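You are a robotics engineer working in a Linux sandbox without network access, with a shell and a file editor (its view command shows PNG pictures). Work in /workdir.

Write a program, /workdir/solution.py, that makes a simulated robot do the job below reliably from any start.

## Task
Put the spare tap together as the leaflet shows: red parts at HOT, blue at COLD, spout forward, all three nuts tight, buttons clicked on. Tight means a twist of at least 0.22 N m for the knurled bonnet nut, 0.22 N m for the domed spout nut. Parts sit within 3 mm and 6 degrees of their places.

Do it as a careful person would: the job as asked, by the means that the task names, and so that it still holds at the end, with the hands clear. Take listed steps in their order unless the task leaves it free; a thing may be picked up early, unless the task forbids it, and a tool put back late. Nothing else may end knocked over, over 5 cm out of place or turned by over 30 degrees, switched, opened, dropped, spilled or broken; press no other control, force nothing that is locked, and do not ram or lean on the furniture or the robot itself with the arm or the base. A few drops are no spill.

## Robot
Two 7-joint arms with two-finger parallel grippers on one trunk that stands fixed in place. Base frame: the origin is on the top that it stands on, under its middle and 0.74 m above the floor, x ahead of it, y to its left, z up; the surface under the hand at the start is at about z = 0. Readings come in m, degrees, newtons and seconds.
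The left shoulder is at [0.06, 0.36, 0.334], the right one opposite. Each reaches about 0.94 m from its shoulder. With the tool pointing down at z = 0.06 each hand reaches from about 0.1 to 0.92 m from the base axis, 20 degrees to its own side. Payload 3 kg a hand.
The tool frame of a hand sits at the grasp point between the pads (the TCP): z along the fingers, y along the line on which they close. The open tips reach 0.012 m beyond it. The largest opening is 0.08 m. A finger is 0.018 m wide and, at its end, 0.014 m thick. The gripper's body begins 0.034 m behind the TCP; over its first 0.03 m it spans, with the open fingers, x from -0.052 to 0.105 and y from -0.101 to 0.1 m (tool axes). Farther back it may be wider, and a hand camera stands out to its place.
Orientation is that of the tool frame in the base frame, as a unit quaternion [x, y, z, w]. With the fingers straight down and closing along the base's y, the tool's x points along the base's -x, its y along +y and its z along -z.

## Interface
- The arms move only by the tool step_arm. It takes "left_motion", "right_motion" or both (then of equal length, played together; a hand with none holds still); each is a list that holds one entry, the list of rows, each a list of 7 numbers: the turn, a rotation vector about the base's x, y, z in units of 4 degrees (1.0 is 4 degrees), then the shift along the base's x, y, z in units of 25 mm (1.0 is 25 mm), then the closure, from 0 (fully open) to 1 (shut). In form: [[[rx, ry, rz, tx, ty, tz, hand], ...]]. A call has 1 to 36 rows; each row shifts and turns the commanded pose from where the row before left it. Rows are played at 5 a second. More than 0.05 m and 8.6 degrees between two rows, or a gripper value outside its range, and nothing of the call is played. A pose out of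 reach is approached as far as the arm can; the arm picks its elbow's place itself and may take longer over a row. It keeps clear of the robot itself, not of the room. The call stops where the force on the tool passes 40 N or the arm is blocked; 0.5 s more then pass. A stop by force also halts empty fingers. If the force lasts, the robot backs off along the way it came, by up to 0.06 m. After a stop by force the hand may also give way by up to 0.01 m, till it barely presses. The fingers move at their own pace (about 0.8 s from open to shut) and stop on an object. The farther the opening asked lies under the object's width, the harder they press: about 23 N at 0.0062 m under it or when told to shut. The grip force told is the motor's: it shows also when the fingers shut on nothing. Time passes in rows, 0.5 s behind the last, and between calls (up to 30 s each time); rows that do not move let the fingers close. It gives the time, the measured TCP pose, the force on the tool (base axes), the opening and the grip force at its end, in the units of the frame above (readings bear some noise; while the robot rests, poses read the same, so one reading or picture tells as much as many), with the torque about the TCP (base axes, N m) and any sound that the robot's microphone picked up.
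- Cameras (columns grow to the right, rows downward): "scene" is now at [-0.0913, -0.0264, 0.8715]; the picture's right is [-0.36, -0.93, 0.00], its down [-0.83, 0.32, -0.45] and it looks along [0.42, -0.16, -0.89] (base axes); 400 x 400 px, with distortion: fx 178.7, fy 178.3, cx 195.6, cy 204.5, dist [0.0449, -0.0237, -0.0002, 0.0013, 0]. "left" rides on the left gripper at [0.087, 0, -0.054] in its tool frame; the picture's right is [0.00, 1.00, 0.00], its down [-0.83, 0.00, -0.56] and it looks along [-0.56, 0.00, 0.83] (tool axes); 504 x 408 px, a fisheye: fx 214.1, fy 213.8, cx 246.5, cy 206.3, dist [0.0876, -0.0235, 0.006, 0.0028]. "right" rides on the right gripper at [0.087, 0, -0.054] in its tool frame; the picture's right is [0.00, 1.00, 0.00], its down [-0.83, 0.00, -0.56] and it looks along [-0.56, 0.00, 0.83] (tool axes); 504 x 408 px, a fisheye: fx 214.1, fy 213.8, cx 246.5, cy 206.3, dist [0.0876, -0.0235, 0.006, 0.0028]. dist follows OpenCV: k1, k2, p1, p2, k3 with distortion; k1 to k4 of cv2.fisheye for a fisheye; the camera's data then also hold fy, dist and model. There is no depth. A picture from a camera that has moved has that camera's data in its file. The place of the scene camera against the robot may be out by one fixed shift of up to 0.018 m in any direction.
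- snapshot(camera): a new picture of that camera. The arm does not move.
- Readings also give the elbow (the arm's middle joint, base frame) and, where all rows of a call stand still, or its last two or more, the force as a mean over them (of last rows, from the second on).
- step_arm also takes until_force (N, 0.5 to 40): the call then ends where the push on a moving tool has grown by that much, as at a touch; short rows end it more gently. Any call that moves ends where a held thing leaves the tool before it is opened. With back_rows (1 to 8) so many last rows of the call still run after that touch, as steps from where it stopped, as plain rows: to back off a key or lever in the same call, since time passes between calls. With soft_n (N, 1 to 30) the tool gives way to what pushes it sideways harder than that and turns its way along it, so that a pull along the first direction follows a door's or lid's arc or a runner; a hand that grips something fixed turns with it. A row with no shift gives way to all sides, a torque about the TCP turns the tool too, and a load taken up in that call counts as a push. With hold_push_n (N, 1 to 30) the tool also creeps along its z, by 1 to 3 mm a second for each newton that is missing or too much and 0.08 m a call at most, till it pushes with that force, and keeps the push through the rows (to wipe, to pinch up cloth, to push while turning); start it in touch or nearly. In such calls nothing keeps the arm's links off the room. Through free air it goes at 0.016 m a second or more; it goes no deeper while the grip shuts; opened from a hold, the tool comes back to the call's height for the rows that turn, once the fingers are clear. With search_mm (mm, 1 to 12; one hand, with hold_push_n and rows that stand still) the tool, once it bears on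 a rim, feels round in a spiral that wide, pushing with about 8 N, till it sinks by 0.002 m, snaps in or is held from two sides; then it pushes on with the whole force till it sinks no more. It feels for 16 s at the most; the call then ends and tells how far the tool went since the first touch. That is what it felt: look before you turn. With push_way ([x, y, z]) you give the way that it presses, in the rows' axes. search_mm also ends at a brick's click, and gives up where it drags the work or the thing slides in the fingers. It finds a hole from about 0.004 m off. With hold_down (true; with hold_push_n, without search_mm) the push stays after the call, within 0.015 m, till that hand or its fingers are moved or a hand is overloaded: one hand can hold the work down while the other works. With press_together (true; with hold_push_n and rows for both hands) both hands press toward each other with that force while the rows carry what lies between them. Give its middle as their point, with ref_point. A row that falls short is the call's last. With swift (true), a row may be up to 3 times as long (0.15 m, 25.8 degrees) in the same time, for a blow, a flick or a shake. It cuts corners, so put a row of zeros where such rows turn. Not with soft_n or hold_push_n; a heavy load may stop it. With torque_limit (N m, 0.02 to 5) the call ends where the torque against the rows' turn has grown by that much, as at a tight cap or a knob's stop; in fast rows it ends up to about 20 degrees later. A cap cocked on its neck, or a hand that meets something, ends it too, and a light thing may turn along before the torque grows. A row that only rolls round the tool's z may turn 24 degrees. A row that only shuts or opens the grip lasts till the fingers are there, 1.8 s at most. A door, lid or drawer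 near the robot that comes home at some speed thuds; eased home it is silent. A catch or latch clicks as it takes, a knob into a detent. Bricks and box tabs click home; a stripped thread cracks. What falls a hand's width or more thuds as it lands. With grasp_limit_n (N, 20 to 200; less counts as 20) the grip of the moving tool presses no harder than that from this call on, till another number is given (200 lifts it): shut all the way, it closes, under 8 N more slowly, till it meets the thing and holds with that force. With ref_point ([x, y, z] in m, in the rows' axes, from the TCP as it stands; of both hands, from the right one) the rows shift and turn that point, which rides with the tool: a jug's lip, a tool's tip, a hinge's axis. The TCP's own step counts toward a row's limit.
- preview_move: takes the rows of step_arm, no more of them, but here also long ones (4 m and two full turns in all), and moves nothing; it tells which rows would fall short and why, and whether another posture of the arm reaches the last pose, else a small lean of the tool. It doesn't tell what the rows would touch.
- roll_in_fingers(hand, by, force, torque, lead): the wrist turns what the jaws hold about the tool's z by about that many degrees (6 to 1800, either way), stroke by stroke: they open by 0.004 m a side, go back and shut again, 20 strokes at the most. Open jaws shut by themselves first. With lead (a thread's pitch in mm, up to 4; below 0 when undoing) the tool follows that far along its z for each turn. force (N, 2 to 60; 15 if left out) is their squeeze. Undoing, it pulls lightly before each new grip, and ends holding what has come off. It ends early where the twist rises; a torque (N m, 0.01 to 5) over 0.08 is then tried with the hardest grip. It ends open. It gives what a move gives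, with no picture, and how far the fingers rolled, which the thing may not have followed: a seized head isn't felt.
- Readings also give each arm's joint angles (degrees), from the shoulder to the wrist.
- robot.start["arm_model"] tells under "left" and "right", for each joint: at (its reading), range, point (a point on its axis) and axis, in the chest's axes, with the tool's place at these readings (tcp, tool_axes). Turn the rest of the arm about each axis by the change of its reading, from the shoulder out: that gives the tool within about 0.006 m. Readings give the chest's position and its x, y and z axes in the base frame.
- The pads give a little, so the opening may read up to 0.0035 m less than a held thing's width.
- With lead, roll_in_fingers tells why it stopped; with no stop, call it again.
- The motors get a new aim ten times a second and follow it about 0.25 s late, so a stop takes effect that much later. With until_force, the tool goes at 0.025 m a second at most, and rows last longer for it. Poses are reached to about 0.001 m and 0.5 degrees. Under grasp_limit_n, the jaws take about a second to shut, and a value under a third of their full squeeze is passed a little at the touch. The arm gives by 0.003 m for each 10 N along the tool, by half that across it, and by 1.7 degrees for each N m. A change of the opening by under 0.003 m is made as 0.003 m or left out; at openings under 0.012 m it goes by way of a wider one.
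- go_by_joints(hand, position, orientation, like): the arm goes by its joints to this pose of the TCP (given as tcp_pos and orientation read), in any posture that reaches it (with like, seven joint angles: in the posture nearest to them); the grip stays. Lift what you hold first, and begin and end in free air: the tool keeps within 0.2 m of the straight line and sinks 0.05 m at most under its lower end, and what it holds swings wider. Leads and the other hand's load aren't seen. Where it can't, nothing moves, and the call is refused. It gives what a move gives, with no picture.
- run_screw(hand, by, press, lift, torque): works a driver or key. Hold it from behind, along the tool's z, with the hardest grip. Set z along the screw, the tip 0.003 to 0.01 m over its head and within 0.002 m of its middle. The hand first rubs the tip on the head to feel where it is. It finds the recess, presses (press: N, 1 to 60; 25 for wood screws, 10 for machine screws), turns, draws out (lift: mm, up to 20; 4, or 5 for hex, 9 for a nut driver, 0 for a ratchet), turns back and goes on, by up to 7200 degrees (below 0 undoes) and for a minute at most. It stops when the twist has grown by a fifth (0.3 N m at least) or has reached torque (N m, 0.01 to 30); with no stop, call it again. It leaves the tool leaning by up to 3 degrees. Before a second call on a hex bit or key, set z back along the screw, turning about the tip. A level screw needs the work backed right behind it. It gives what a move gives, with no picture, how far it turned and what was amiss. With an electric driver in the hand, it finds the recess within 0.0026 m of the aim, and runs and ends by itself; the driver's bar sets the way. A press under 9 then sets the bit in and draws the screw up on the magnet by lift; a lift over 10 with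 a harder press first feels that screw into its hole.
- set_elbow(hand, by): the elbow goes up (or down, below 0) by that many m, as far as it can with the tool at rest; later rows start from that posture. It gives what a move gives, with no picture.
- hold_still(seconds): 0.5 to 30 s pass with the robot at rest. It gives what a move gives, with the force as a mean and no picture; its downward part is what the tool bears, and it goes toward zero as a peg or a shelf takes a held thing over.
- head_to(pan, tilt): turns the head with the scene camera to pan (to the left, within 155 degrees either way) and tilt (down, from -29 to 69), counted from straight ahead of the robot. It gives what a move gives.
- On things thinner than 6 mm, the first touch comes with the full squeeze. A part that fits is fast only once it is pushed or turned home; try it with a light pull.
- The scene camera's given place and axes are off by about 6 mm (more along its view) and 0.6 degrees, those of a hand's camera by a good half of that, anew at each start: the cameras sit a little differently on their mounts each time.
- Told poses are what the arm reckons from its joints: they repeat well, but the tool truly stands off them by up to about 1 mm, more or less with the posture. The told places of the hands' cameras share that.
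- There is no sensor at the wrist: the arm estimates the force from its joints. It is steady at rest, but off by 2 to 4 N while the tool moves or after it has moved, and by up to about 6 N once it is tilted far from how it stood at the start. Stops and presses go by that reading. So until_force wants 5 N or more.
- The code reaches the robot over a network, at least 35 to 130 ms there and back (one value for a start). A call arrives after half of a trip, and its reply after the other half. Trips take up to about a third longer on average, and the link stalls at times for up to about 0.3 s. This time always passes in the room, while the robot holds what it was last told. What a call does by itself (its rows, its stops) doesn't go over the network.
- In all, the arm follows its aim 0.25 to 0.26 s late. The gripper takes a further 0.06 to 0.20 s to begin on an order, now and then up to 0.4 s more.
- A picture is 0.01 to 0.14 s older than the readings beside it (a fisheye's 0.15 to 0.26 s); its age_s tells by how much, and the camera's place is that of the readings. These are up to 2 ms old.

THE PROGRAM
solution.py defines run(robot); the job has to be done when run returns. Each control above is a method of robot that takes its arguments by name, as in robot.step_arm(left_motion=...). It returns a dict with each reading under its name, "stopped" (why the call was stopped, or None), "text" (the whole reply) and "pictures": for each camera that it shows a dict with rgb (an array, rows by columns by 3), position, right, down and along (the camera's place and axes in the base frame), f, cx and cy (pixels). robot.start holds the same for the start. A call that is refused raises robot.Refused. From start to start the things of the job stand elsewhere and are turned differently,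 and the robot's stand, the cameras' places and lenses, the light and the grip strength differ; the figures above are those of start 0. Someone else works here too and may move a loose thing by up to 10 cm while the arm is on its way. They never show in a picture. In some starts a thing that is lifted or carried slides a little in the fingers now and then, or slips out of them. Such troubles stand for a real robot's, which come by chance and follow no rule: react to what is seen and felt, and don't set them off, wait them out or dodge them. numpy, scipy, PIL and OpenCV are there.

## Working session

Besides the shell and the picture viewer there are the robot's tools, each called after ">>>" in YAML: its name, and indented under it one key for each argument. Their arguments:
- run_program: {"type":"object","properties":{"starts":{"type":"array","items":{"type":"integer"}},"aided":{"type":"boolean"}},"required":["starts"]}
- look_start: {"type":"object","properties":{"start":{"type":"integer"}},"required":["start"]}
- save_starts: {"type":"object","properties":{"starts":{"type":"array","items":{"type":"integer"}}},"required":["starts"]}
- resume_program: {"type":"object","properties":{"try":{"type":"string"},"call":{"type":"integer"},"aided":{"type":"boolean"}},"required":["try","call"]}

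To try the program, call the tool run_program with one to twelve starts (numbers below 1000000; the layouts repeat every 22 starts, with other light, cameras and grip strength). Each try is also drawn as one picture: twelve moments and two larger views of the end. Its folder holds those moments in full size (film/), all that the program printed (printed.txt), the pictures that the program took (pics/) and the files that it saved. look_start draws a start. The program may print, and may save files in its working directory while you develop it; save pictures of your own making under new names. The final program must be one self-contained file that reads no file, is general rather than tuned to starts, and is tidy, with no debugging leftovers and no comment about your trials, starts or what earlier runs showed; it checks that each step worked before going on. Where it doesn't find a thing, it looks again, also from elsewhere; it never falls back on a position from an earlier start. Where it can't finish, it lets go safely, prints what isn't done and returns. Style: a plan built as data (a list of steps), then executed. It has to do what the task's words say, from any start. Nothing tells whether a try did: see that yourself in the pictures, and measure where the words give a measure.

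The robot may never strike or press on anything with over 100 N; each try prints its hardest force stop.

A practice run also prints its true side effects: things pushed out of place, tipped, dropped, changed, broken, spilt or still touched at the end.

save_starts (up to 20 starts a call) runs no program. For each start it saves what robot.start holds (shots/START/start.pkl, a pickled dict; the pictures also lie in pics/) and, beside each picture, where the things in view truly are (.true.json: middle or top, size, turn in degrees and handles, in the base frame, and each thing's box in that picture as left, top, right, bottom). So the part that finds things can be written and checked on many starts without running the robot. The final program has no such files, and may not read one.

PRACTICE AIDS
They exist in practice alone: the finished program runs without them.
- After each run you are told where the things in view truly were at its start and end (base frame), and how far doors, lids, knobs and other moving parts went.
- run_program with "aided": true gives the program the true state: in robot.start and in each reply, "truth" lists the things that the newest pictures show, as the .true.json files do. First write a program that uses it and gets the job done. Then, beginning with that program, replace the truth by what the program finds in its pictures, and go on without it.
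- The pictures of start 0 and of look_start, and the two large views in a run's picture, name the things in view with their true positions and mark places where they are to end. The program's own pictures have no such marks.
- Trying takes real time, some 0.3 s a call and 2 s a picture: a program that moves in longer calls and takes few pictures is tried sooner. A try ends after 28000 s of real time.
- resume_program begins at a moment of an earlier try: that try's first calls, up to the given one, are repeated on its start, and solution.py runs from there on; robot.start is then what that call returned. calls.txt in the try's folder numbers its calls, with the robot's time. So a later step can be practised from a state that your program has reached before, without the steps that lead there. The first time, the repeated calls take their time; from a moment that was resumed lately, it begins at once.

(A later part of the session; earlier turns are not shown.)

```bash
cd /workdir; cat src/g_arm.py src/h_bench.py
```

```text
# ---------------------------------------------------------------- arms

FULL_OPENING = 0.08
WRIST_BACK, WRIST_ASIDE = 0.207, 0.088      # the wrist's centre from the TCP
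WRIST_REACH = (0.215, 0.712)                # of the wrist's centre from the shoulder
TWIST_RANGE = 150.0                         # either side of the middle
TUCKED = 0.36                               # from the shoulder, for a swing round it


def straight(start, goal, stride=0.03, swing=7.5):
    """Poses on the straight way to the goal, a row apart."""
    spin = Rotation.from_matrix(goal.R @ start.R.T).as_rotvec()
    count = max(1, int(np.ceil(max(length(goal.p - start.p) / stride, np.degrees(length(spin)) / swing))))
    return [start.nudged(np.concatenate([goal.p - start.p, spin]) * k / count) for k in range(1, count + 1)]


def camera_at(place, orientation):
    """The tool's pose that puts its camera at this place."""
    return Pose(place - orientation @ CAMERA_MOUNT.p, orientation)


class Arm:
    """One arm: its readings, its reach, its moves and its camera."""

    def __init__(self, robot, side):
        self.robot, self.side = robot, side
        self.sign = 1 if side == "left" else -1
        self.shoulder = np.array(robot.start["chest position"]) + robot.start["arm_model"][side]["point"][0]
        self.twist_middle = -45.0 * self.sign
        self.parking = self.from_polar((60 * self.sign, TUCKED, 0.36, 0, 0, 0))
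        self.correction, self.gain = np.zeros(6), np.ones(3)
        self.closure = 0.0
        self.held = None        # a sighting in the tool's frame
        self.snags = []         # poses that the hand was kept from reaching, each with a cost for trying it again
        self.came_by = []       # the poses of the last journey
        self.heard = ""
        self._read(robot.start)

    def _read(self, reply):
        def value(name):
            return np.array(reply[f"{self.side}_{name}"], float)
        self.pose = Pose(value("tcp_pos"), Rotation.from_quat(value("orientation")).as_matrix())
        self.force, self.opening, self.elbow = value("wrist_force"), float(value("opening")), value("elbow")
        self.clock = reply["time_s"]
        self.heard += "".join(line for line in reply.get("text", "").splitlines() if line.startswith("heard"))
        return reply.get("stopped")

    # Poses about the shoulder: azimuth, radius, height, lean (two numbers) and twist.

    def polar(self, pose):
        offset = pose.p - self.shoulder
        azimuth = bearing(offset)
        local = turn("z", -azimuth) @ pose.R @ pointing_down()
        lean = unit(cross(UP, local[:, 2])) * angle_between(UP, local[:, 2])
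        twist = bearing((Rotation.from_rotvec(-lean, degrees=True).as_matrix() @ local)[:, 0])
        twist = self.twist_middle + wrap(twist - self.twist_middle)
        return vec(azimuth, length(offset[:2]), pose.p[2], lean[0], lean[1], twist)

    def from_polar(self, polar):
        azimuth, radius, height, lean_x, lean_y, twist = polar
        place = self.shoulder * (1, 1, 0) + turn("z", azimuth) @ vec(radius, 0, height)
        lean = Rotation.from_rotvec([lean_x, lean_y, 0], degrees=True).as_matrix()
        return Pose(place, turn("z", azimuth) @ lean @ pointing_down(twist))

    def twist(self, pose):
        """The wrist's twist from the middle of its range."""
        return self.polar(pose)[5] - self.twist_middle

    def wrist(self, pose):
        """Where the wrist's centre is when the tool has this pose."""
        along = pose.R[:, 2]
        flange = pose.p - WRIST_BACK * along
        outward = unit((flange - self.shoulder) * (1, 1, 0))
        return flange - WRIST_ASIDE * unit(cross(along, cross(UP, outward)))

    def spare_reach(self, pose):
        span = length(self.wrist(pose) - self.shoulder)
        return min(span - WRIST_REACH[0], WRIST_REACH[1] - span)

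    def reaches(self, pose):
        return self.spare_reach(pose) > 0 and abs(self.twist(pose)) < TWIST_RANGE

    def within_reach(self, pose):
        """The pose, moved toward or away from the shoulder as far as the reach needs."""
        outward = unit((pose.p - self.shoulder) * (1, 1, 0))
        shifts = sorted(np.arange(-0.3, 0.3, 0.005), key=abs)
        return next((pose + outward * s for s in shifts if self.spare_reach(pose + outward * s) > 0.012), pose)

    def tucked(self, pose):
        """The pose, drawn in toward the shoulder."""
        offset = (pose.p - self.shoulder) * (1, 1, 0)
        return self.within_reach(pose + unit(offset) * min(TUCKED - length(offset), 0))

    def arc(self, start, goal):
        """A way round the shoulder that keeps the wrist's twist within its range."""
        a, b = self.polar(start), self.polar(goal)
        change = b - a
        shift = np.hypot(np.radians(change[0]) * max(a[1], b[1]), length(change[1:3]))
        lean = np.radians(length(a[3:5]) + length(b[3:5]))
        swing = abs(change[0] + change[5]) + length(change[3:5]) + abs(change[0]) * lean
        count = max(1, int(np.ceil(max(shift / 0.04, swing / 7.8))))
        return [self.from_polar(a + change * k / count) for k in range(1, count + 1)]

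    # Moves

    def _motion(self, poses):
        rows, last = [], self.pose
        for pose in poses:
            spin = Rotation.from_matrix(pose.R @ last.R.T).as_rotvec(degrees=True)
            rows.append([*map(float, spin / 4), *map(float, (pose.p - last.p) / 0.025), self.closure])
            last = pose
        return {f"{self.side}_motion": [rows]}

    def can_follow(self, poses):
        samples = poses[::-1][::len(poses) // 30 + 1][::-1]
        return "would fall short" not in self.robot.preview_move(**self._motion(samples))["text"]

    def play(self, poses, give=1.0, **options):
        """Lead the tool through these poses; gives the reason if the move was stopped.

        While the readings agree with the commanded pose, that pose is the steadier of the two and is kept.
        give widens that agreement for moves in which the work bends the arm.
        """
        for first in range(0, len(poses), 36):
            rows = poses[first:first + 36]
            if first and length(rows[0].p - self.pose.p) > 0.048:
                break
            start, aim = self.pose, rows[-1]
            stopped = self._read(self.robot.step_arm(**self._motion(rows), **options))
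            if stopped:
                way = unit(aim.p - start.p)
                aim, give = Pose(start.p + way * ((self.pose.p - start.p) @ way), aim.R), 1.0
            if length(self.pose.p - aim.p) < 1.3 * MM * give and angle_apart(self.pose.R, aim.R) < 0.6 * give:
                self.pose = aim
            if stopped:
                return stopped
        return None

    def follow(self, poses):
        """Move through free air; tells whether the tool got to the last of these poses."""
        stopped = self.play(list(poses) + [poses[-1]])
        if stopped:
            raise Trouble(f"the {self.side} arm was stopped: {stopped}")
        return length(self.pose.p - poses[-1].p) < 0.012

    def move(self, goal, stride=0.03):
        if not self.follow(straight(self.pose, goal, stride)):
            raise Trouble(f"the {self.side} arm fell short of its aim")

    def snag_cost(self, pose):
        return sum(cost for snag, cost in self.snags if length(pose.p - snag.p) < 0.015 and angle_apart(pose.R, snag.R) < 25)

    def raise_elbow(self):
        """With the elbow swung out the tool stands well off its told place, so the elbow is kept up."""
        across = unit(cross(UP, self.wrist(self.pose) - self.shoulder))
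        for _ in range(2):
            if abs((self.elbow - self.shoulder) @ across) > 0.04:
                self._read(self.robot.set_elbow(hand=self.side, by=0.3))

    def feel(self, goal, force, stride):
        """Move slowly until something resists with this force; tells whether it did."""
        return self.play(straight(self.pose, goal, stride), until_force=force) is not None

    def set_opening(self, opening, **options):
        self.closure = float(np.clip(1 - opening / FULL_OPENING, 0, 1))
        self.play([self.pose], give=4, **options)

    def grips(self):
        """Whether the jaws are shut on something as wide as the part that they are to hold."""
        grip = self.held.kind.grip
        return self.closure == 1 and max(grip.width - grip.give, 0.004) < self.opening < self.held.width + 0.002

    def look(self):
        self.play([self.pose])
        picture = self.robot.snapshot(camera=self.side)["pictures"][self.side]
        return View(picture, self.pose.p, self.opening, self.correction, self.gain)


# ---------------------------------------------------------------- what is where

TAP_BODY = ((-47, -136, 0), (47, 136, 30)), ((-31, -130, 0), (31, 130, 50)), ((-12, -160, 0), (12, 160, 8))
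# From the tap: the wall, the shelf on its right and the next job on its left.
SURROUNDINGS = ((284, -700, 0), (400, 800, 900)), ((45, -700, 0), (284, -530, 900)), ((-220, 620, 0), (284, 800, 130))
ROBOT_POST = ((-120, -33, 0), (83, 33, 110)), ((-40, -40, 0), (26, 40, 900))
ROBOT_FOOT = Shape.turned([(0, 50, 57)])
ARM_FLANGE = (((-100, -98, 0), (25, 98, 22)),)
ARM_BASE = Shape.turned([(0, 140, 76), (140, 420, 64)])
LEVELS = (0.0, 0.0135, DECK)        # that a part may fall on: the table, the boards and the tap
GRAZE = -0.002      # a last resort, for a hand that feels its way
MARGINS = (GRAZE, 0.0, 0.002, 0.005, 0.010)
BLOCKED = -1.0
HAND_BODY = np.concatenate([box_points(*box, 8 * MM) for box in hand_boxes(0)[:-6]])
WRIST = 0.062 * unit(box_points((-1, -1, -1), (1, 1, 1), 0.25))


def block_tops(frame, boxes):
    return frame @ np.concatenate([box_points(vec(*low[:2], high[2]) * MM, vec(*high) * MM, 1.4 * MM)
                                   for low, high in boxes])


def stamped(heights, *clouds):
    heights = heights.astype(np.float32)
    for points in clouds:
        np.maximum.at(heights, TABLE.cells(points), points[:, 2])
    return heights


@functools.lru_cache(maxsize=64)
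def finger_points(opening):
    return np.concatenate([box_points(*box, 4 * MM) for box in hand_boxes(opening)[-6:]])


def hands_gap(one, other):
    """The room between two hands at these poses, with their jaws half open."""
    boxes = hand_boxes(0.048)
    points = other.local(one @ np.concatenate([HAND_BODY, finger_points(0.048)]))
    points = points[points[:, 2] > -0.13, None]
    return float(np.linalg.norm(np.maximum(boxes[:, 0] - points, points - boxes[:, 1]).clip(0), axis=-1).min(initial=1.0))


class Relief:
    """A height map of what the hands have to keep clear of."""

    def __init__(self, heights):
        heights = cv2.morphologyEx(heights, cv2.MORPH_CLOSE, disc(1))
        self.grown = {}
        for margin in MARGINS:
            grown = (cv2.dilate if margin > 0 else cv2.erode)(heights, disc(round(abs(margin) / TABLE.cell)))
            self.grown[margin] = np.where(grown > 0, grown + margin, -MM)

    def room(self, points):
        """The widest of the margins by which these points stay clear, or BLOCKED."""
        cells, heights = np.ravel_multi_index(TABLE.cells(points), TABLE.shape), points[:, 2]
        return next((margin for margin in MARGINS[::-1] if (heights > self.grown[margin].take(cells)).all()), BLOCKED)

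    def body_room(self, arm, pose):
        points = np.concatenate([pose @ HAND_BODY, arm.wrist(pose) + WRIST])
        return self.room(points) if points[:, 2].min() > 0.005 else BLOCKED


class Bench:
    """What is known about the table: the fixed things, the loose parts and what is on the tap."""

    def __init__(self, tap, arms, views):
        self.tap = tap
        self.loose, self.fitted = [], []
        self.inspected = []     # places that were looked at from close by
        self.shown = np.zeros(TABLE.shape, np.float32)      # the worth of the best view of each cell
        bases = [Pose(arm.shoulder * (1, 1, 0)) for arm in arms]
        self.fixtures = stamped(np.zeros(TABLE.shape), block_tops(tap, TAP_BODY), block_tops(Pose(np.zeros(3)), ROBOT_POST),
                                ROBOT_FOOT.skin, *(block_tops(base, ARM_FLANGE) for base in bases), *(base @ ARM_BASE.skin for base in bases))
        self.fixtures = stamped(np.maximum(self.fixtures, leaflet_heights(views, TABLE, TABLE.xy[..., 0] < tap.p[0] + 0.045)),
                                block_tops(Pose(tap.p), SURROUNDINGS))
        self.clutter = np.zeros(TABLE.shape)
        self.upset = set()      # the kinds of which a part may have tumbled
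        self.false_alarms = []  # things that look like a tumbled part and are none
        self.old_edges = {}     # by level, those of everything but the tap's parts
        self.top = np.zeros(TABLE.shape, bool)      # where the table is known to be, as things stand round it

    def take_stock(self, views):
        """Find the boards, the spout and the small parts."""
        self.screen(views)
        for boxes in (CARTRIDGE_HOLDER, SPOUT_REST):
            frame = find_board(views, TABLE, boxes, self.covered(TABLE))
            if frame:
                self.fixtures = stamped(self.fixtures, block_tops(frame, boxes))
            if frame and boxes is CARTRIDGE_HOLDER:
                self.false_alarms += [Sighting(SEAT, frame @ Pose(vec(x, 0, 0))) for x in HOLDER_HOLES]
        self.note_spout(views, TABLE)
        self.note_parts(views, TABLE)
        parts = self.covered(TABLE, *(seen.skin for seen in self.loose if seen.score > LIKELY)) & ~self.covered(TABLE)
        self.clutter = clutter(views, TABLE) * (cv2.dilate(cv2.morphologyEx(np.uint8(parts), cv2.MORPH_CLOSE, disc(8)), disc(2)) == 0)
        self.old_edges = {foot: cv2.dilate(edginess(views, TABLE, foot), disc(2)) * ~parts for foot in LEVELS}
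        standing = [seen.pose.p for seen in self.loose if seen.score > SURE and seen.kind not in (SEAT, SPOUT)]
        standing = np.concatenate([np.stack(TABLE.cells(np.reshape(standing, (-1, 3))), 1),
                                   np.argwhere((self.fixtures > 0) & (TABLE.xy[..., 0] < self.tap.p[0] + 0.05))])
        hull = cv2.convexHull(standing[:, ::-1].astype(np.int32))
        self.top = cv2.dilate(cv2.fillConvexPoly(np.zeros(TABLE.shape, np.uint8), hull, 1), disc(15)) > 0

    def screen(self, views):
        """Tell the views which cells of the table the fixed things hide from them."""
        heights = stamped(self.fixtures, self.tap @ TAP_BRASS.skin, *(seen.skin for seen in self.fitted))
        points = TABLE.at_height(0.014)
        for view in views:
            rays = points[1::3, 1::3] + np.multiply.outer(np.linspace(0.1, 1, 24) ** 2, view.pose.p - points[1::3, 1::3])
            in_sight = (rays[..., 2] > heights[TABLE.cells(rays)]).all(0)
            view.in_sight = cv2.resize(np.uint8(in_sight), TABLE.shape[::-1], interpolation=cv2.INTER_NEAREST) > 0
            self.shown = np.maximum(self.shown, np.float32(view.worth(points) * view.shows(points)))

    def blind_spot(self):
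        """The open place round the tap that the pictures have shown worst."""
        x, y = np.moveaxis(TABLE.xy - self.tap.p[:2], -1, 0)
        unknown = (cv2.dilate(self.fixtures, disc(5)) == 0) & (np.hypot(x, y) < 0.47) & (x < 0.2) & (y > -0.3) & (TABLE.xy[..., 0] > 0.04)
        for place in self.inspected:
            unknown &= np.linalg.norm(TABLE.xy - place[:2], axis=-1) > 0.07
        worth = cv2.blur(np.minimum(cv2.dilate(self.shown, disc(4)), 6), (21, 21))
        return vec(*TABLE.xy.reshape(-1, 2)[np.where(unknown, worth, np.inf).argmin()], 0)

    def covered(self, grid, *more):
        """The cells of a grid that fixed things, and these clouds of points, cover."""
        return cv2.dilate(stamped(self.fixtures, *more), disc(2))[TABLE.cells(grid.xy)] > 0

    def was_inspected(self, seen):
        return any(length((seen.middle - place)[:2]) < 0.05 for place in self.inspected)

    def believed(self):
        """The sightings but for those doubtful ones that had a close look or may be a piece of the spout."""
        def in_the_spout(seen):
            return any(other.kind is SPOUT and SPOUT_SHAPE.distance(other.pose.local(seen.core)).min() < 0 for other in self.loose)
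        return [seen for seen in self.loose if seen.score > SURE or seen.kind is SPOUT
                or not in_the_spout(seen) and (seen.score > LIKELY or not (seen.examined and self.was_inspected(seen)))]

    def sightings(self, kind):
        """Those that may be a part of this kind, the likeliest first; the tap's own parts lie near it."""
        found = [(seen.score * ramp(length(seen.middle - self.tap.p), 0.72, 0.42), seen) for seen in self.believed() if seen.kind is kind]
        return [seen for odds, seen in sorted(found, key=lambda pair: -pair[0]) if odds > 0.9 * FAINT]

    def note_spout(self, views, grid, last=None):
        seen = views and find_spout(views, grid, self.fixtures, last)
        if seen:
            self.loose = [other for other in self.loose if other.kind is not SPOUT] + [seen]

    def strays(self, views, grid):
        """The parts of upset kinds that these views show on the table, on a board or on the tap's deck."""
        cells, found = TABLE.cells(grid.xy), []
        known = [seen.skin for seen in (*self.loose, *self.fitted) if seen.score > SURE or seen.kind is SPOUT]
        free = cv2.dilate(stamped(np.zeros(TABLE.shape), self.tap @ TAP_BRASS.skin, *known), disc(3)) == 0
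        for foot, edges in self.old_edges.items() if self.upset else ():
            level = free & (abs(self.fixtures - foot) < 0.005)
            news = (edginess(views, grid, foot) - edges[cells]).clip(0) * level[cells]
            found += [seen for kind in self.upset for seen in sight_strays(views, kind, grid, foot, news)]
        return [seen for seen in found if not any(other.kind is seen.kind and seen.score < max(CERTAIN, other.score)
                                                  and length((other.middle - seen.middle)[:2]) < 0.012 for other in self.false_alarms)]

    def note_parts(self, views, grid):
        """Add what these views show to what is known."""
        spout = [seen.skin for seen in self.sightings(SPOUT)]
        for seen in self.strays(views, grid) + sight_parts(views, grid, self.covered(grid, *spout)):
            rivals = [other for other in self.loose if other.kind is not SPOUT and overlap(seen, other)]
            if all(seen.score > other.score for other in rivals):
                seen.examined = seen.kind not in self.upset
                self.loose = [other for other in self.loose if other not in rivals] + [seen]

    def forget(self, seen):
        self.loose = [other for other in self.loose if other is not seen]

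    def relief(self, without=(), bare_port=None, coming=()):
        """Everything that is there or coming, but for some sightings and for what stands on one port."""
        clouds = [seen.skin for seen in self.believed() if seen not in without]
        for points in (self.tap @ TAP_BRASS.skin, *(seen.skin for seen in (*self.fitted, *coming) if seen not in without)):
            if bare_port:
                points = points[np.linalg.norm((points - self.tap @ PORTS[bare_port])[:, :2], axis=1) > 0.026]
            clouds.append(points)
        return Relief(stamped(self.fixtures, *clouds))
```

```bash
cd /workdir; cat src/i_scout.py
```

```text
# ---------------------------------------------------------------- moving about and looking

SWEEPS = {  # camera places and attitudes (x, y, z, yaw, pitch) that cover the table
    "left": ((0.44, 0.2, 0.36, 0, 20), (0.28, 0.2, 0.3, -20, 30), (0.13, 0.12, 0.3, -60, 30), (0.29, 0.02, 0.3, -30, 25)),
    "right": ((0.44, 0.02, 0.36, 20, 20), (0.44, -0.18, 0.36, 10, 20), (0.3, -0.16, 0.3, 20, 25), (0.15, -0.16, 0.3, 60, 30),
              (0.44, -0.38, 0.36, 0, 20), (0.26, -0.36, 0.3, 0, 32), (0.2, -0.58, 0.3, -40, 30)),
}
PATIENCE = 4500     # seconds


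class Scout:
    """Takes the arms over the table and keeps the bench's record up to date."""

    def __init__(self, robot):
        self.robot = robot
        self.arms = [Arm(robot, "left"), Arm(robot, "right")]
        self.bench = self.worker = self.helper = None
        self.assembled = []     # the parts as they are to end

    @staticmethod
    def is_clear(arm, poses, relief, margin):
        """Whether the hand and what it holds have this much room at all these poses."""
        ahead = finger_points(round(arm.opening if arm.held else FULL_OPENING * (1 - arm.closure), 3))
        if arm.held:
            ahead = np.concatenate([ahead, arm.held.skin[::3]])
        return all(relief.body_room(arm, pose) >= margin and relief.room(pose @ ahead) >= margin for pose in poses)

    def way(self, arm, goal, relief):
        """Poses that lead up, over and down to the goal, clear of everything; or None."""
        def climb(pose, height):
            return [arm.within_reach(pose + UP * rise) for rise in np.arange(0, max(height - pose.p[2], MM), 0.025)]

        def clear(poses, margin):
            return self.is_clear(arm, poses, relief, margin)
        direct = straight(arm.pose, goal)
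        if len(direct) <= 4 and clear(direct, 0.005) and abs(arm.twist(goal) - arm.twist(arm.pose)) < 60:
            return direct
        for margin, tuck, height in [*itertools.product([0.010], (False, True), (0.19, 0.25, 0.31, 0.37, 0.43)),
                                     *itertools.product([0.0], (False, True), [0.34])]:
            up, down = climb(arm.pose, height), climb(goal, height)[::-1]
            stops = [up[-1], arm.tucked(up[-1]), arm.tucked(down[0]), down[0]] if tuck else [up[-1], down[0]]
            over = [arm.within_reach(pose) for a, b in zip(stops, stops[1:]) for pose in arm.arc(a, b)]
            if clear(over, margin) and clear(down[:-1], 0.0 if margin else GRAZE):
                corners = [arm.pose, *up[1:], *over, *down[1:-1], goal]
                return [pose for a, b in zip(corners, corners[1:]) for pose in straight(a, b, 0.046, 8.4)]
        return None

    def route(self, arm, goal, relief=None, onward=()):
        """A clear way to the goal that the arm can follow, and from there on to these poses; or None."""
        path = self.way(arm, goal, relief or self.bench.relief())
        return path if path and arm.can_follow([*path, *onward]) else None

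    def park(self, arm):
        """Take an arm to its place beside the robot; one that is hemmed in first goes back the way it came."""
        while length(arm.pose.p - arm.parking.p) > 0.02 and not self.try_go(arm, arm.parking, alone=False):
            back, arm.came_by = arm.came_by[::-1], []
            if not (back and self.is_clear(arm, back[1:], self.bench.relief(), GRAZE)):
                raise Trouble(f"the {arm.side} arm finds no clear way back")
            arm.follow(straight(arm.pose, back[0]) + back[1:])

    def other(self, arm):
        return self.arms[1 - self.arms.index(arm)]

    def try_go(self, arm, goal, relief=None, onward=(), alone=True):
        """Travel to the goal if there is a route to it; the other arm first gets out of the way."""
        if alone:
            self.park(self.other(arm))
        path = (goal is arm.parking or arm.snag_cost(goal) < np.inf) and self.route(arm, goal, relief, onward)
        if path:
            arm.snags.append((goal, 0 if arm.held else np.inf))
        if not (path and arm.follow(path)):
            return False
        arm.snags.pop()
        arm.came_by = path[int(np.argmax([pose.p[2] for pose in path])):]
        arm.raise_elbow()
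        return True

    def sweep(self, shift=(0, 0, 0)):
        """Pictures of the whole table, by arm, taken from above everything that stands on it."""
        views = {}
        for arm in self.arms:
            arm.closure = 0.0
            if self.bench:
                self.park(arm)
            arm.move(arm.within_reach(arm.pose + UP * max(0.36 - arm.pose.p[2], 0)))
            arm.move(arm.tucked(arm.pose))
        for arm in self.arms[::-1]:
            arm.follow(arm.arc(arm.pose, arm.parking))
        for arm in self.arms:
            views[arm] = []
            for *place, yaw, pitch in SWEEPS[arm.side]:
                goal = camera_at(vec(*place) + shift, pointing_down(yaw, pitch))
                arm.follow(arm.arc(arm.pose, arm.within_reach(goal)))
                arm.raise_elbow()
                views[arm].append(arm.look())
            arm.move(arm.tucked(arm.pose))
            arm.follow(arm.arc(arm.pose, arm.parking))
        return views

    def survey(self):
        """Find the tap, calibrate both cameras on it and take stock of the table."""
        for shift in ((0, 0, 0), (-0.04, 0.05, 0.04)):
            views = self.sweep(shift)
            everything = [view for arm in self.arms for view in views[arm]]
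            tap = find_tap(everything)
            if tap:
                break
        else:
            raise Trouble("the tap is nowhere to be seen")
        self.worker, self.helper = sorted(self.arms, key=lambda arm: length(arm.shoulder - tap.p))
        for arm in self.arms:
            arm.gain = white_balance(views[arm], tap)
            for view in views[arm]:
                view.balance(arm.gain)
        self.bench = Bench(tap, self.arms, everything)
        close = {arm: self.round_the_tap(arm) for arm in (self.helper, self.worker)}
        for arm, doubt in ((self.worker, 0.005), (self.helper, 0.0003)):
            arm.correction, tap, share = calibrate(close[arm] + nearest_views(views[arm], tap.p, 3), tap, doubt)
            if arm is self.worker and share < 0.15:
                raise Trouble("the tap's ports do not show clearly enough")
            for view in views[arm] + close[arm]:
                view.correct(arm.correction)
            if arm is self.worker:
                self.bench = Bench(tap, self.arms, everything)
        beyond = self.peek(tap @ vec(0, -0.26, 0), 180)
        self.bench.take_stock(everything + close[self.worker] + [beyond] * bool(beyond))

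    def round_the_tap(self, arm):
        """Pictures of the tap's ports from all sides."""
        views = []
        stops = (("hot", -135), ("post", -80), ("cold", -25), ("post", 25), ("hot", 80), ("cold", 135))
        for port, twist in stops if arm is self.worker else stops[::2]:
            place = self.bench.tap @ (PORTS[port] * (1, 1, 0) + UP * 0.16)
            yaw = bearing(place - arm.shoulder) + arm.twist_middle + twist
            if self.try_go(arm, arm.within_reach(Pose(place, pointing_down(yaw)))):
                views.append(arm.look())
        return views

    def peek(self, point, heading, aside=0.07, height=0.24):
        """A picture of this point from the side that the heading names; or None."""
        if self.worker.clock > PATIENCE:
            raise Trouble("the job has taken too long")
        place = point * (1, 1, 0) + turn("z", heading) @ vec(aside, 0, height)
        relief = self.bench.relief()
        poses = [camera_at(place, pointing_down(yaw, pitch)) for yaw in range(0, 360, 30) for pitch in (10, 25, 40)]
        harmless = [pose for pose in poses
                    if pose.p[2] > 0.07 or self.bench.clutter[TABLE.cells(pose @ finger_points(FULL_OPENING))].mean() < 0.1]

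        def poor_sight(pose):
            sight, fingers = point - place, pose @ finger_points(FULL_OPENING) - place
            past_a_finger = angle_between(fingers[(unit(fingers) @ sight).argmax()], sight)
            return angle_between((pose @ CAMERA_MOUNT).R[:, 2], sight) + 35 * ramp(past_a_finger, 14, 4)
        for arm in (self.worker, self.helper):
            if arm.held:
                continue
            arm.closure = 0.0
            poses = [pose for pose in harmless if arm.reaches(pose) and self.is_clear(arm, [pose], relief, 0.01)]
            poses.sort(key=lambda pose: poor_sight(pose) + 0.15 * abs(arm.twist(pose) - arm.twist(arm.pose)))
            if any(self.try_go(arm, pose, relief) for pose in poses[:3]):
                return arm.look()
        return None

    def scan(self, point, first_heading=0):
        """Pictures of this point from three sides; the parts that they show are noted."""
        views = [view for k in range(3) for view in [self.peek(point, first_heading + 120 * k)] if view]
        self.bench.inspected.append(point)
        self.bench.screen(views)
        self.bench.note_parts(views, Grid.around(point, 0.17, TABLE.cell))
        return views

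    def look_twice(self, arm, point, relief):
        """Pictures of this point from straight above, if there is room for that, and from where the hand is."""
        start = arm.pose
        shift = (point - (start @ CAMERA_MOUNT).p) * (1, 1, 0)
        for share, rise in itertools.product((1.0, 0.6), (0.02, 0.05, 0.08)) if length(shift) > 0.025 else ():
            raised = start + UP * rise
            path = straight(start, raised) + straight(raised, raised + share * shift)
            if all(map(arm.reaches, path)) and self.is_clear(arm, path, relief, 0.005) and arm.can_follow(path):
                arm.follow(path)
                view = arm.look()
                arm.follow(path[-2::-1] + [start])
                return [view, arm.look()]
        return [arm.look()]
```

```bash
cd /workdir; sed -n 1,300p src/j_handle.py
```

```text
# ---------------------------------------------------------------- taking up and setting down

PLAY = 0.010                        # of the open jaws round a part
TIGHT_JAWS = (PLAY, 0.0), (0.004, 0.0), (0.012, -0.004), (0.012, 0.004)     # play, and how far off the middle
RAKING_JAWS = (0.02, -0.008), (0.02, 0.008), (0.034, -0.015), (0.034, 0.015)      # one finger draws the part in
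AWKWARD = 12.0                      # a cost from which a better way is worth a search
BASE_CLEARANCE = 0.094              # that the robot keeps between a hand's body and the axis of an arm's base
MOST_ROLL = 27                      # of a grip in which the spout can be set down upright
STAND_OFF = 0.13                    # of a hand from the spout before and after it is passed on
LIFT = 0.04                         # from a grasp to the pose from which the hand looks and comes down
FINGER_COST = {BLOCKED: np.inf, GRAZE: 24.0, 0.0: 12.0, 0.002: 4.0, 0.005: 1.5, 0.010: 0.0}
BODY_COST = {BLOCKED: np.inf, GRAZE: 32.0, 0.0: 16.0, 0.002: 9.0, 0.005: 2.5, 0.010: 0.0}


@dataclass
class Approach:
    """A way to come down to a part: the tool's pose in the part's frame, and the jaws' opening.

    To take the part up, grasp is that pose once the jaws have shut, and suits tells whether it can be fitted so.
    To shove it along the table, the tool goes on by the vector shove, and may bear on it with so many newtons.
    """
    cost: float
    arm: Arm
    entry: Pose
    opening: float
    grasp: Pose = None
    suits: bool = False
    shove: np.ndarray = None
    bears: float = 0.0

    def goal(self, seen):
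        return seen.pose @ self.entry

    def hover(self, seen):
        return self.arm.within_reach(self.goal(seen) + UP * LIFT)


def least_cost(approaches):
    return min((approach.cost for approach in approaches), default=np.inf)


def unlike(approaches):
    """The approaches without those that are much like a better one."""
    kept = []
    for approach in approaches:
        if all(other.arm is not approach.arm or angle_apart(other.entry.R, approach.entry.R) > 14 for other in kept):
            kept.append(approach)
            yield approach


def part_grasp(kind, pitch, aside):
    """The tool's pose on an upright part, with the fingertips' lowest corner at the grip's height."""
    R = pointing_down(0, pitch)
    aside = np.clip(aside - np.clip(pitch / 4, -5, 5) * MM, -6 * MM, 6 * MM)
    rise = max((aside - corner) * R[2, 0] for corner in (-0.009, 0.009))
    return Pose(UP * (kind.grip.height + rise) - R @ vec(aside, 0, 0.012), R)


def shoving_poses(seen, way):
    """Poses of the open hand for a shove, each with the force that it bears down with.

    One fingertip is in the hole of a ring or of the spout's hub, low behind a part, or on top of a squat one.
    """
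    top, ahead = max(seen.pose.p, seen.pose @ (UP * seen.kind.height), key=lambda point: point[2]), unit(way)
    stands = abs(seen.pose.R[2, 2]) > 0.9
    if seen.kind in (RING, SPOUT):
        tips = [(top - UP * min(0.008, seen.kind.height - 0.002), yaw, 0) for yaw in range(0, 360, 15) if stands]
    else:
        behind = seen.middle * (1, 1, 0) - ahead * (((seen.middle - seen.skin) @ ahead).max() + 0.012) + UP * seen.skin[:, 2].min()
        tips = [(behind + UP * 0.004 + cross(UP, ahead) * off, yaw, 0)
                for yaw in range(0, 360, 15) for off in ((0,) if yaw % 90 else (0, -0.004, 0.004))]
        tips += [(top + UP * MM + ahead * seen.kind.radius / 2, yaw, 6) for yaw in range(0, 360, 30) if stands and seen.kind.height < seen.kind.radius]
    for (tip, yaw, bears), side, pitch in itertools.product(tips, (-1, 1), (-15, 0, 15, 25, 35, 45, 54)):
        R = pointing_down(bearing(way) + yaw, pitch)
        yield Pose(tip - R @ vec(-0.009 * np.sign(pitch), side * (FULL_OPENING / 2 + 0.007), 0.012), R), bears


def shoved(seen, way):
    """A part after a shove; the spout's nozzle trails after its hub."""
    tail = 2 * (seen.middle - seen.pose.p)
    swing = bearing(tail - way) - bearing(tail) if seen.kind is SPOUT else 0
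    return replace(seen, pose=Pose(seen.pose.p + way, turn("z", swing) @ seen.pose.R))


def tube_grasp(station, roll, yaw=0.0, pitch=0.0):
    """The tool's pose on the spout's tube; at yaw 0 the camera is on the side of the hub."""
    R = turn("x", roll) @ pointing_down(yaw, pitch)
    return TUBE @ Pose(vec(station, 0, 0) - R @ vec(0, 0, 0.003), R)


def roll_round_tube(grasp):
    behind = -TUBE.R.T @ grasp.R[:, 2]
    return float(np.degrees(np.arctan2(-behind[1], behind[2])))


def level_roll(spout):
    """The roll round the tube of a grip from straight above."""
    return roll_round_tube(Pose(np.zeros(3), spout.R.T @ pointing_down()))


def part_grasps(seen, tight):
    """Ways to grip a small part, each as (cost, grasp, whether it suits the fitting)."""
    grip = seen.kind.grip
    pitches = (-22, -15, -7, 0, 7, 14, 21, 28, 35, 40, 45, 50) if tight else (-15, 0, 10, 20, 30, 40)
    for pitch, aside in itertools.product(pitches, (-4, 0, 4) if tight else (0,)):
        grasp = part_grasp(seen.kind, pitch, aside * MM)
        suits = abs(pitch) <= grip.lean and (aside == 0 or grip.lean > 0)
        for yaw in range(0, 360, 5 if tight else 10):
            yield abs(pitch) / 12 + abs(aside) / 4, Pose(np.zeros(3), turn("z", yaw)) @ grasp, suits


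def release(held):
    """The pose over the origin in which to let go of a part: as upright as the hand's room over the table allows."""
    if not held.fallen:
        return settled(held.kind, SPOUT_AT_REST if held.kind is SPOUT else np.eye(3))
    options = []
    for pitch in range(-51, 67, 3):
        tool = Pose(np.zeros(3), pointing_down(0, pitch))
        foot, tips, body = ((tool @ points)[:, 2].min() for points in (held.skin, finger_points(0), HAND_BODY))
        floor = min(foot, tips, body - 0.008)
        if foot - floor < 0.007:
            options.append(settled(held.kind, tool.R @ held.pose.R) + UP * (foot - floor))
    return max(options, key=lambda pose: pose.R[2, 2])


def righting_grasps(seen, tight):
    """The same for a fallen part, which is gripped across its axis and is righted by a change of the hand's pitch."""
    axis, height = seen.pose.R[:, 2], seen.kind.height
    point, ground = seen.pose @ (UP * max(height / 2, height - 0.014)), seen.skin[:, 2].min()
    stands, upside_down = abs(axis[2]) > 0.7, axis[2] < -0.7
    for yaw, pitch in itertools.product((0,) if stands else (bearing(axis), bearing(-axis)), range(-27, 58, 6)):
        R = pointing_down(yaw, pitch)
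        pose = Pose(point - 0.006 * R[:, 2], R)
        grasp = seen.pose.inverse() @ (pose + UP * max(ground + 0.001 - (pose @ finger_points(0))[:, 2].min(), 0))
        if seen.kind.shape.distance(grasp @ HAND_BODY).min() > 0.003:
            lean = angle_between(release(replace(seen, pose=grasp.inverse())).R[:, 2], UP) - 90 * upside_down
            for spin in range(0, 360, 10) if stands else (0,):
                yield max(lean - 6, 0) / 2, Pose(np.zeros(3), turn("z", spin)) @ grasp, False


def sees_through_hub(grasp):
    """Whether the camera looks down the hub's bore in this grip, as it must to lead the spout onto its post."""
    camera = grasp @ CAMERA_MOUNT.p
    return length(camera[:2]) < 0.011 and camera[2] > 0.07 and abs(roll_round_tube(grasp)) < 11


def spout_grasps(seen, tight):
    """The same for the spout, which is gripped by its tube."""
    level = level_roll(seen.pose)
    grasps = [(abs(station - 0.075) / 0.01 + abs(pitch - 18) / 10 + abs(roll) / 5, tube_grasp(station, roll, 0, pitch))
              for station, roll, pitch in itertools.product((0.067, 0.075, 0.083), (-8, 0, 8), (10, 18, 26)) if abs(level) < 40]
    stations = np.arange(0.03, 0.145, 0.01) if tight else (0.04, 0.055, 0.07, 0.09)
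    for station, lean, yaw, pitch in itertools.product(stations, range(-30, 31, 10), (0, 180), range(-15, 50, 15)):
        cost = abs(station - 0.05) / 0.02 + abs(pitch - 5) / 15 + min(abs(wrap(level + lean)), 35) / 15 + abs(lean) / 30
        cost += 6 * (abs(level) < 50 and abs(level + lean) > MOST_ROLL) + 8 * (station > 0.125)
        grasps.append((cost, tube_grasp(station, level + lean, yaw, pitch)))
    return [(cost, grasp, sees_through_hub(grasp)) for cost, grasp in grasps
            if SPOUT_SHAPE.distance(grasp @ HAND_BODY[::3]).min() > 0.004]


def next_grasp(seen):
    """The grasp in which a part is to be taken up from where it rests, or None if any side will do."""
    if seen.kind is SPOUT:
        return tube_grasp(0.075, 0, 0, 18)
    return min(righting_grasps(seen, False), key=lambda option: option[0])[1] if abs(seen.pose.R[2, 2]) < 0.7 else None


class Handler(Scout):
    """Finds parts, takes them up and sets them aside."""

    def __init__(self, robot):
        super().__init__(robot)
        self.spout_moved = False
        self.missed = []        # places where a close look did not show the part
        self.searched = collections.Counter()       # by kind, how many searches have been made for the step in hand

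    def rate(self, seen, relief, tight=False, jaws=((PLAY, 0.0),)):
        """The approaches to a part that an arm reaches and that have room."""
        width, grasps = seen.width, spout_grasps if seen.kind is SPOUT else righting_grasps if seen.fallen else part_grasps
        for cost, grasp, suits in grasps(seen, tight):
            for play, off in jaws:
                entry = grasp @ Pose(vec(0, off, 0))
                pose = seen.pose @ entry
                fingers = pose @ finger_points(width + play)
                room = FINGER_COST[relief.room(fingers)]
                if room == np.inf or off and relief.room(seen.core + off * pose.R[:, 1]) < 0:
                    continue
                total = cost + room + 2 * tight + 2 * (play < PLAY) + abs(off) / 0.001 + self.clutter_cost(seen, pose, fingers)
                for arm in self.arms:
                    fits = suits and arm is self.worker and abs(off) < 0.005
                    extra = self.arm_cost(arm, pose, relief) + 6 * (not fits)
                    if extra < np.inf:
                        yield Approach(total + extra, arm, entry, width + play, grasp, fits)

    def clutter_cost(self, seen, pose, fingers):
        """For fingers that come down on something unknown, and for a hand that comes low over it."""
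        clutter, body, tips = self.bench.clutter, pose @ HAND_BODY[::2], fingers[fingers[:, 2] < 0.022]
        tips = tips[seen.kind.shape.distance(seen.pose.local(tips)) > 0.009]
        return 5 * clutter[TABLE.cells(tips)].sum() / (len(tips) + 30) + min(clutter[TABLE.cells(body[body[:, 2] < 0.06])].sum() / 25, 2)

    def arm_cost(self, arm, pose, relief):
        """For a pose near the arm's limits, near the other arm, with little room for the hand or like one that has failed."""
        if (spare := arm.spare_reach(pose)) < 0 or (twist := abs(arm.twist(pose))) > TWIST_RANGE:
            return np.inf
        other = self.other(arm)
        base = min((arm.shoulder[:2], other.shoulder[:2]), key=lambda base: length(pose.p[:2] - base))
        if length(pose.p[:2] - base) < 0.22 and np.hypot(*((pose @ HAND_BODY)[:, :2] - base).T).min() < BASE_CLEARANCE:
            return np.inf
        return (BODY_COST[relief.body_room(arm, pose)] + twist / 150 + 4 * ramp(spare, 0.025, 0) + 2 * (arm is self.helper)
                + 4 * ramp(arm.spare_reach(pose + UP * LIFT), 0.012, 0)
                + 16 * ramp(length(arm.wrist(pose) - other.shoulder), 0.32, 0.2) + arm.snag_cost(pose))

    def approaches(self, seen, without=(), coming=()):
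        """The ways to take up a part, the best first."""
        relief = self.bench.relief(without=[seen, *without], coming=coming)
        found = list(self.rate(seen, relief))
        for jaws, awkward in ((TIGHT_JAWS, AWKWARD), (RAKING_JAWS, 2 * AWKWARD)):
            if least_cost(found) > awkward:
                found += self.rate(seen, relief, True, jaws)
        return sorted(found, key=lambda approach: approach.cost)

    def shoves(self, seen):
        """The ways to shove a part to where there is room to take it up, or room can be made; the best first."""
        bench, found = self.bench, []
        fixed, others, everything = (bench.relief(without=things) for things in (bench.loose, [seen], []))
        for heading, distance in itertools.product(range(0, 360, 30 if seen.kind is SPOUT else 15), (0.025, 0.045, 0.07)):
            way = turn("z", heading) @ vec(distance, 0, 0)
            shifts = np.linspace(0, way, 6)
            scrapes = others.room(np.concatenate([shoved(seen, shift).core for shift in shifts[1:]])) < 0
            if scrapes and (seen.kind is not SPOUT or distance > 0.05 or others.room(seen.pose.p + shifts + UP * 0.004) < 0):
                continue
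            then = least_cost(self.rate(shoved(seen, way), others))
            if then > AWKWARD:
                then = min(then, AWKWARD + least_cost(self.rate(shoved(seen, way), fixed)))
            for pose, bears in shoving_poses(seen, way) if then < np.inf else ():
                fingers = pose @ finger_points(FULL_OPENING)
                room = FINGER_COST[others.room(np.concatenate(fingers + shifts[:, None]))]
                if room == np.inf or seen.kind is not RING and everything.room(np.concatenate([fingers, pose @ HAND_BODY])) == BLOCKED:
                    continue
                for arm in self.arms:
                    cost = max(self.arm_cost(arm, pose + shift, others) for shift in shifts[::5])
                    cost += then + room + 5 * bears + 2 * AWKWARD * scrapes + distance / 0.02 + self.clutter_cost(seen, pose, fingers)
                    cost += 8 * abs(np.sin(np.radians(2 * (bearing(pose.R[:, 1]) - heading)))) * (seen.kind not in (RING, SPOUT))
                    if cost < np.inf:
                        found.append(Approach(cost, arm, seen.pose.inverse() @ pose, FULL_OPENING, shove=way + unit(way) * 0.004, bears=bears))
        return sorted(found, key=lambda approach: approach.cost)

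    def look_closely(self, arm, seen, relief):
        """The part as the hand's camera sees it now, or None if it is not there."""
        views = self.look_twice(arm, seen.middle, relief)
        if seen.kind is SPOUT:
            now = fit_spout(views, seen.pose, (3, 2))
            return now if now.score > FAINT and length(now.middle - seen.middle) < 0.006 else None
        self.bench.screen(views)
        views = [view for view in views if view.shows(seen.middle[None])[0]] or views
        now = sight_among(views, seen.kind, [seen.pose], 0.006)[0] if seen.fallen else sight_again(views, seen)
        return now if now.score > (FAINT if seen.fallen else 0.36) else None

    def come_down(self, seen, approaches):
        """Bring a hand down to a part by the first approach that has a way; gives that, or None if the part has gone."""
        bench, kind = self.bench, seen.kind
        relief, everything = bench.relief(without=[seen]), bench.relief()
        for approach in itertools.islice(unlike(approaches), 40):
            arm = approach.arm
            arm.closure = 1 - max(seen.width + PLAY, approach.opening) / FULL_OPENING
            hover, goal = approach.hover(seen), approach.goal(seen)
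            slant = [pose for pose in straight(hover, goal, 0.006) if length((pose.p - goal.p)[:2]) > 0.003]
            onward = [goal] if approach.shove is None else [goal, goal + approach.shove, hover + approach.shove]
            if self.is_clear(arm, slant, everything, GRAZE) and self.try_go(arm, hover, relief, onward):
                break
            arm.snags.append((goal, 2 * AWKWARD))
        else:
            seen.score *= 0.8
            raise Trouble(f"no arm finds a way to the {kind.name}")
        if now := self.look_closely(arm, seen, relief):
            seen.pose = now.pose
        elif all(length(place - seen.middle) > 0.006 for place in self.missed):
            self.missed.append(seen.middle)
            bench.forget(seen)
            self.look_for(seen)
            return None
        goal = approach.goal(seen)
        arm.closure = 1 - approach.opening / FULL_OPENING
        arm.move(approach.hover(seen))
        if arm.feel(goal, 8, 4 * MM) and arm.pose.p[2] > goal.p[2] + 0.002:
            arm.snags.append((goal, AWKWARD))
            raise Trouble(f"the hand met something over the {kind.name}")
        bench.forget(seen)
        return approach

    def take(self, seen, approaches):
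        """Take up a part; gives the approach by which that was done, or None if the part has gone."""
        approach = self.come_down(seen, approaches)
        if approach:
            arm = approach.arm
            short = arm.pose.R.T @ (approach.goal(seen).p - arm.pose.p)
            self.close_on(arm, replace(seen, pose=approach.grasp.inverse() + short))
            arm.move(arm.pose + UP * 0.004)
            arm.move(approach.hover(seen), 0.012)
            self.check_grip(arm)
```

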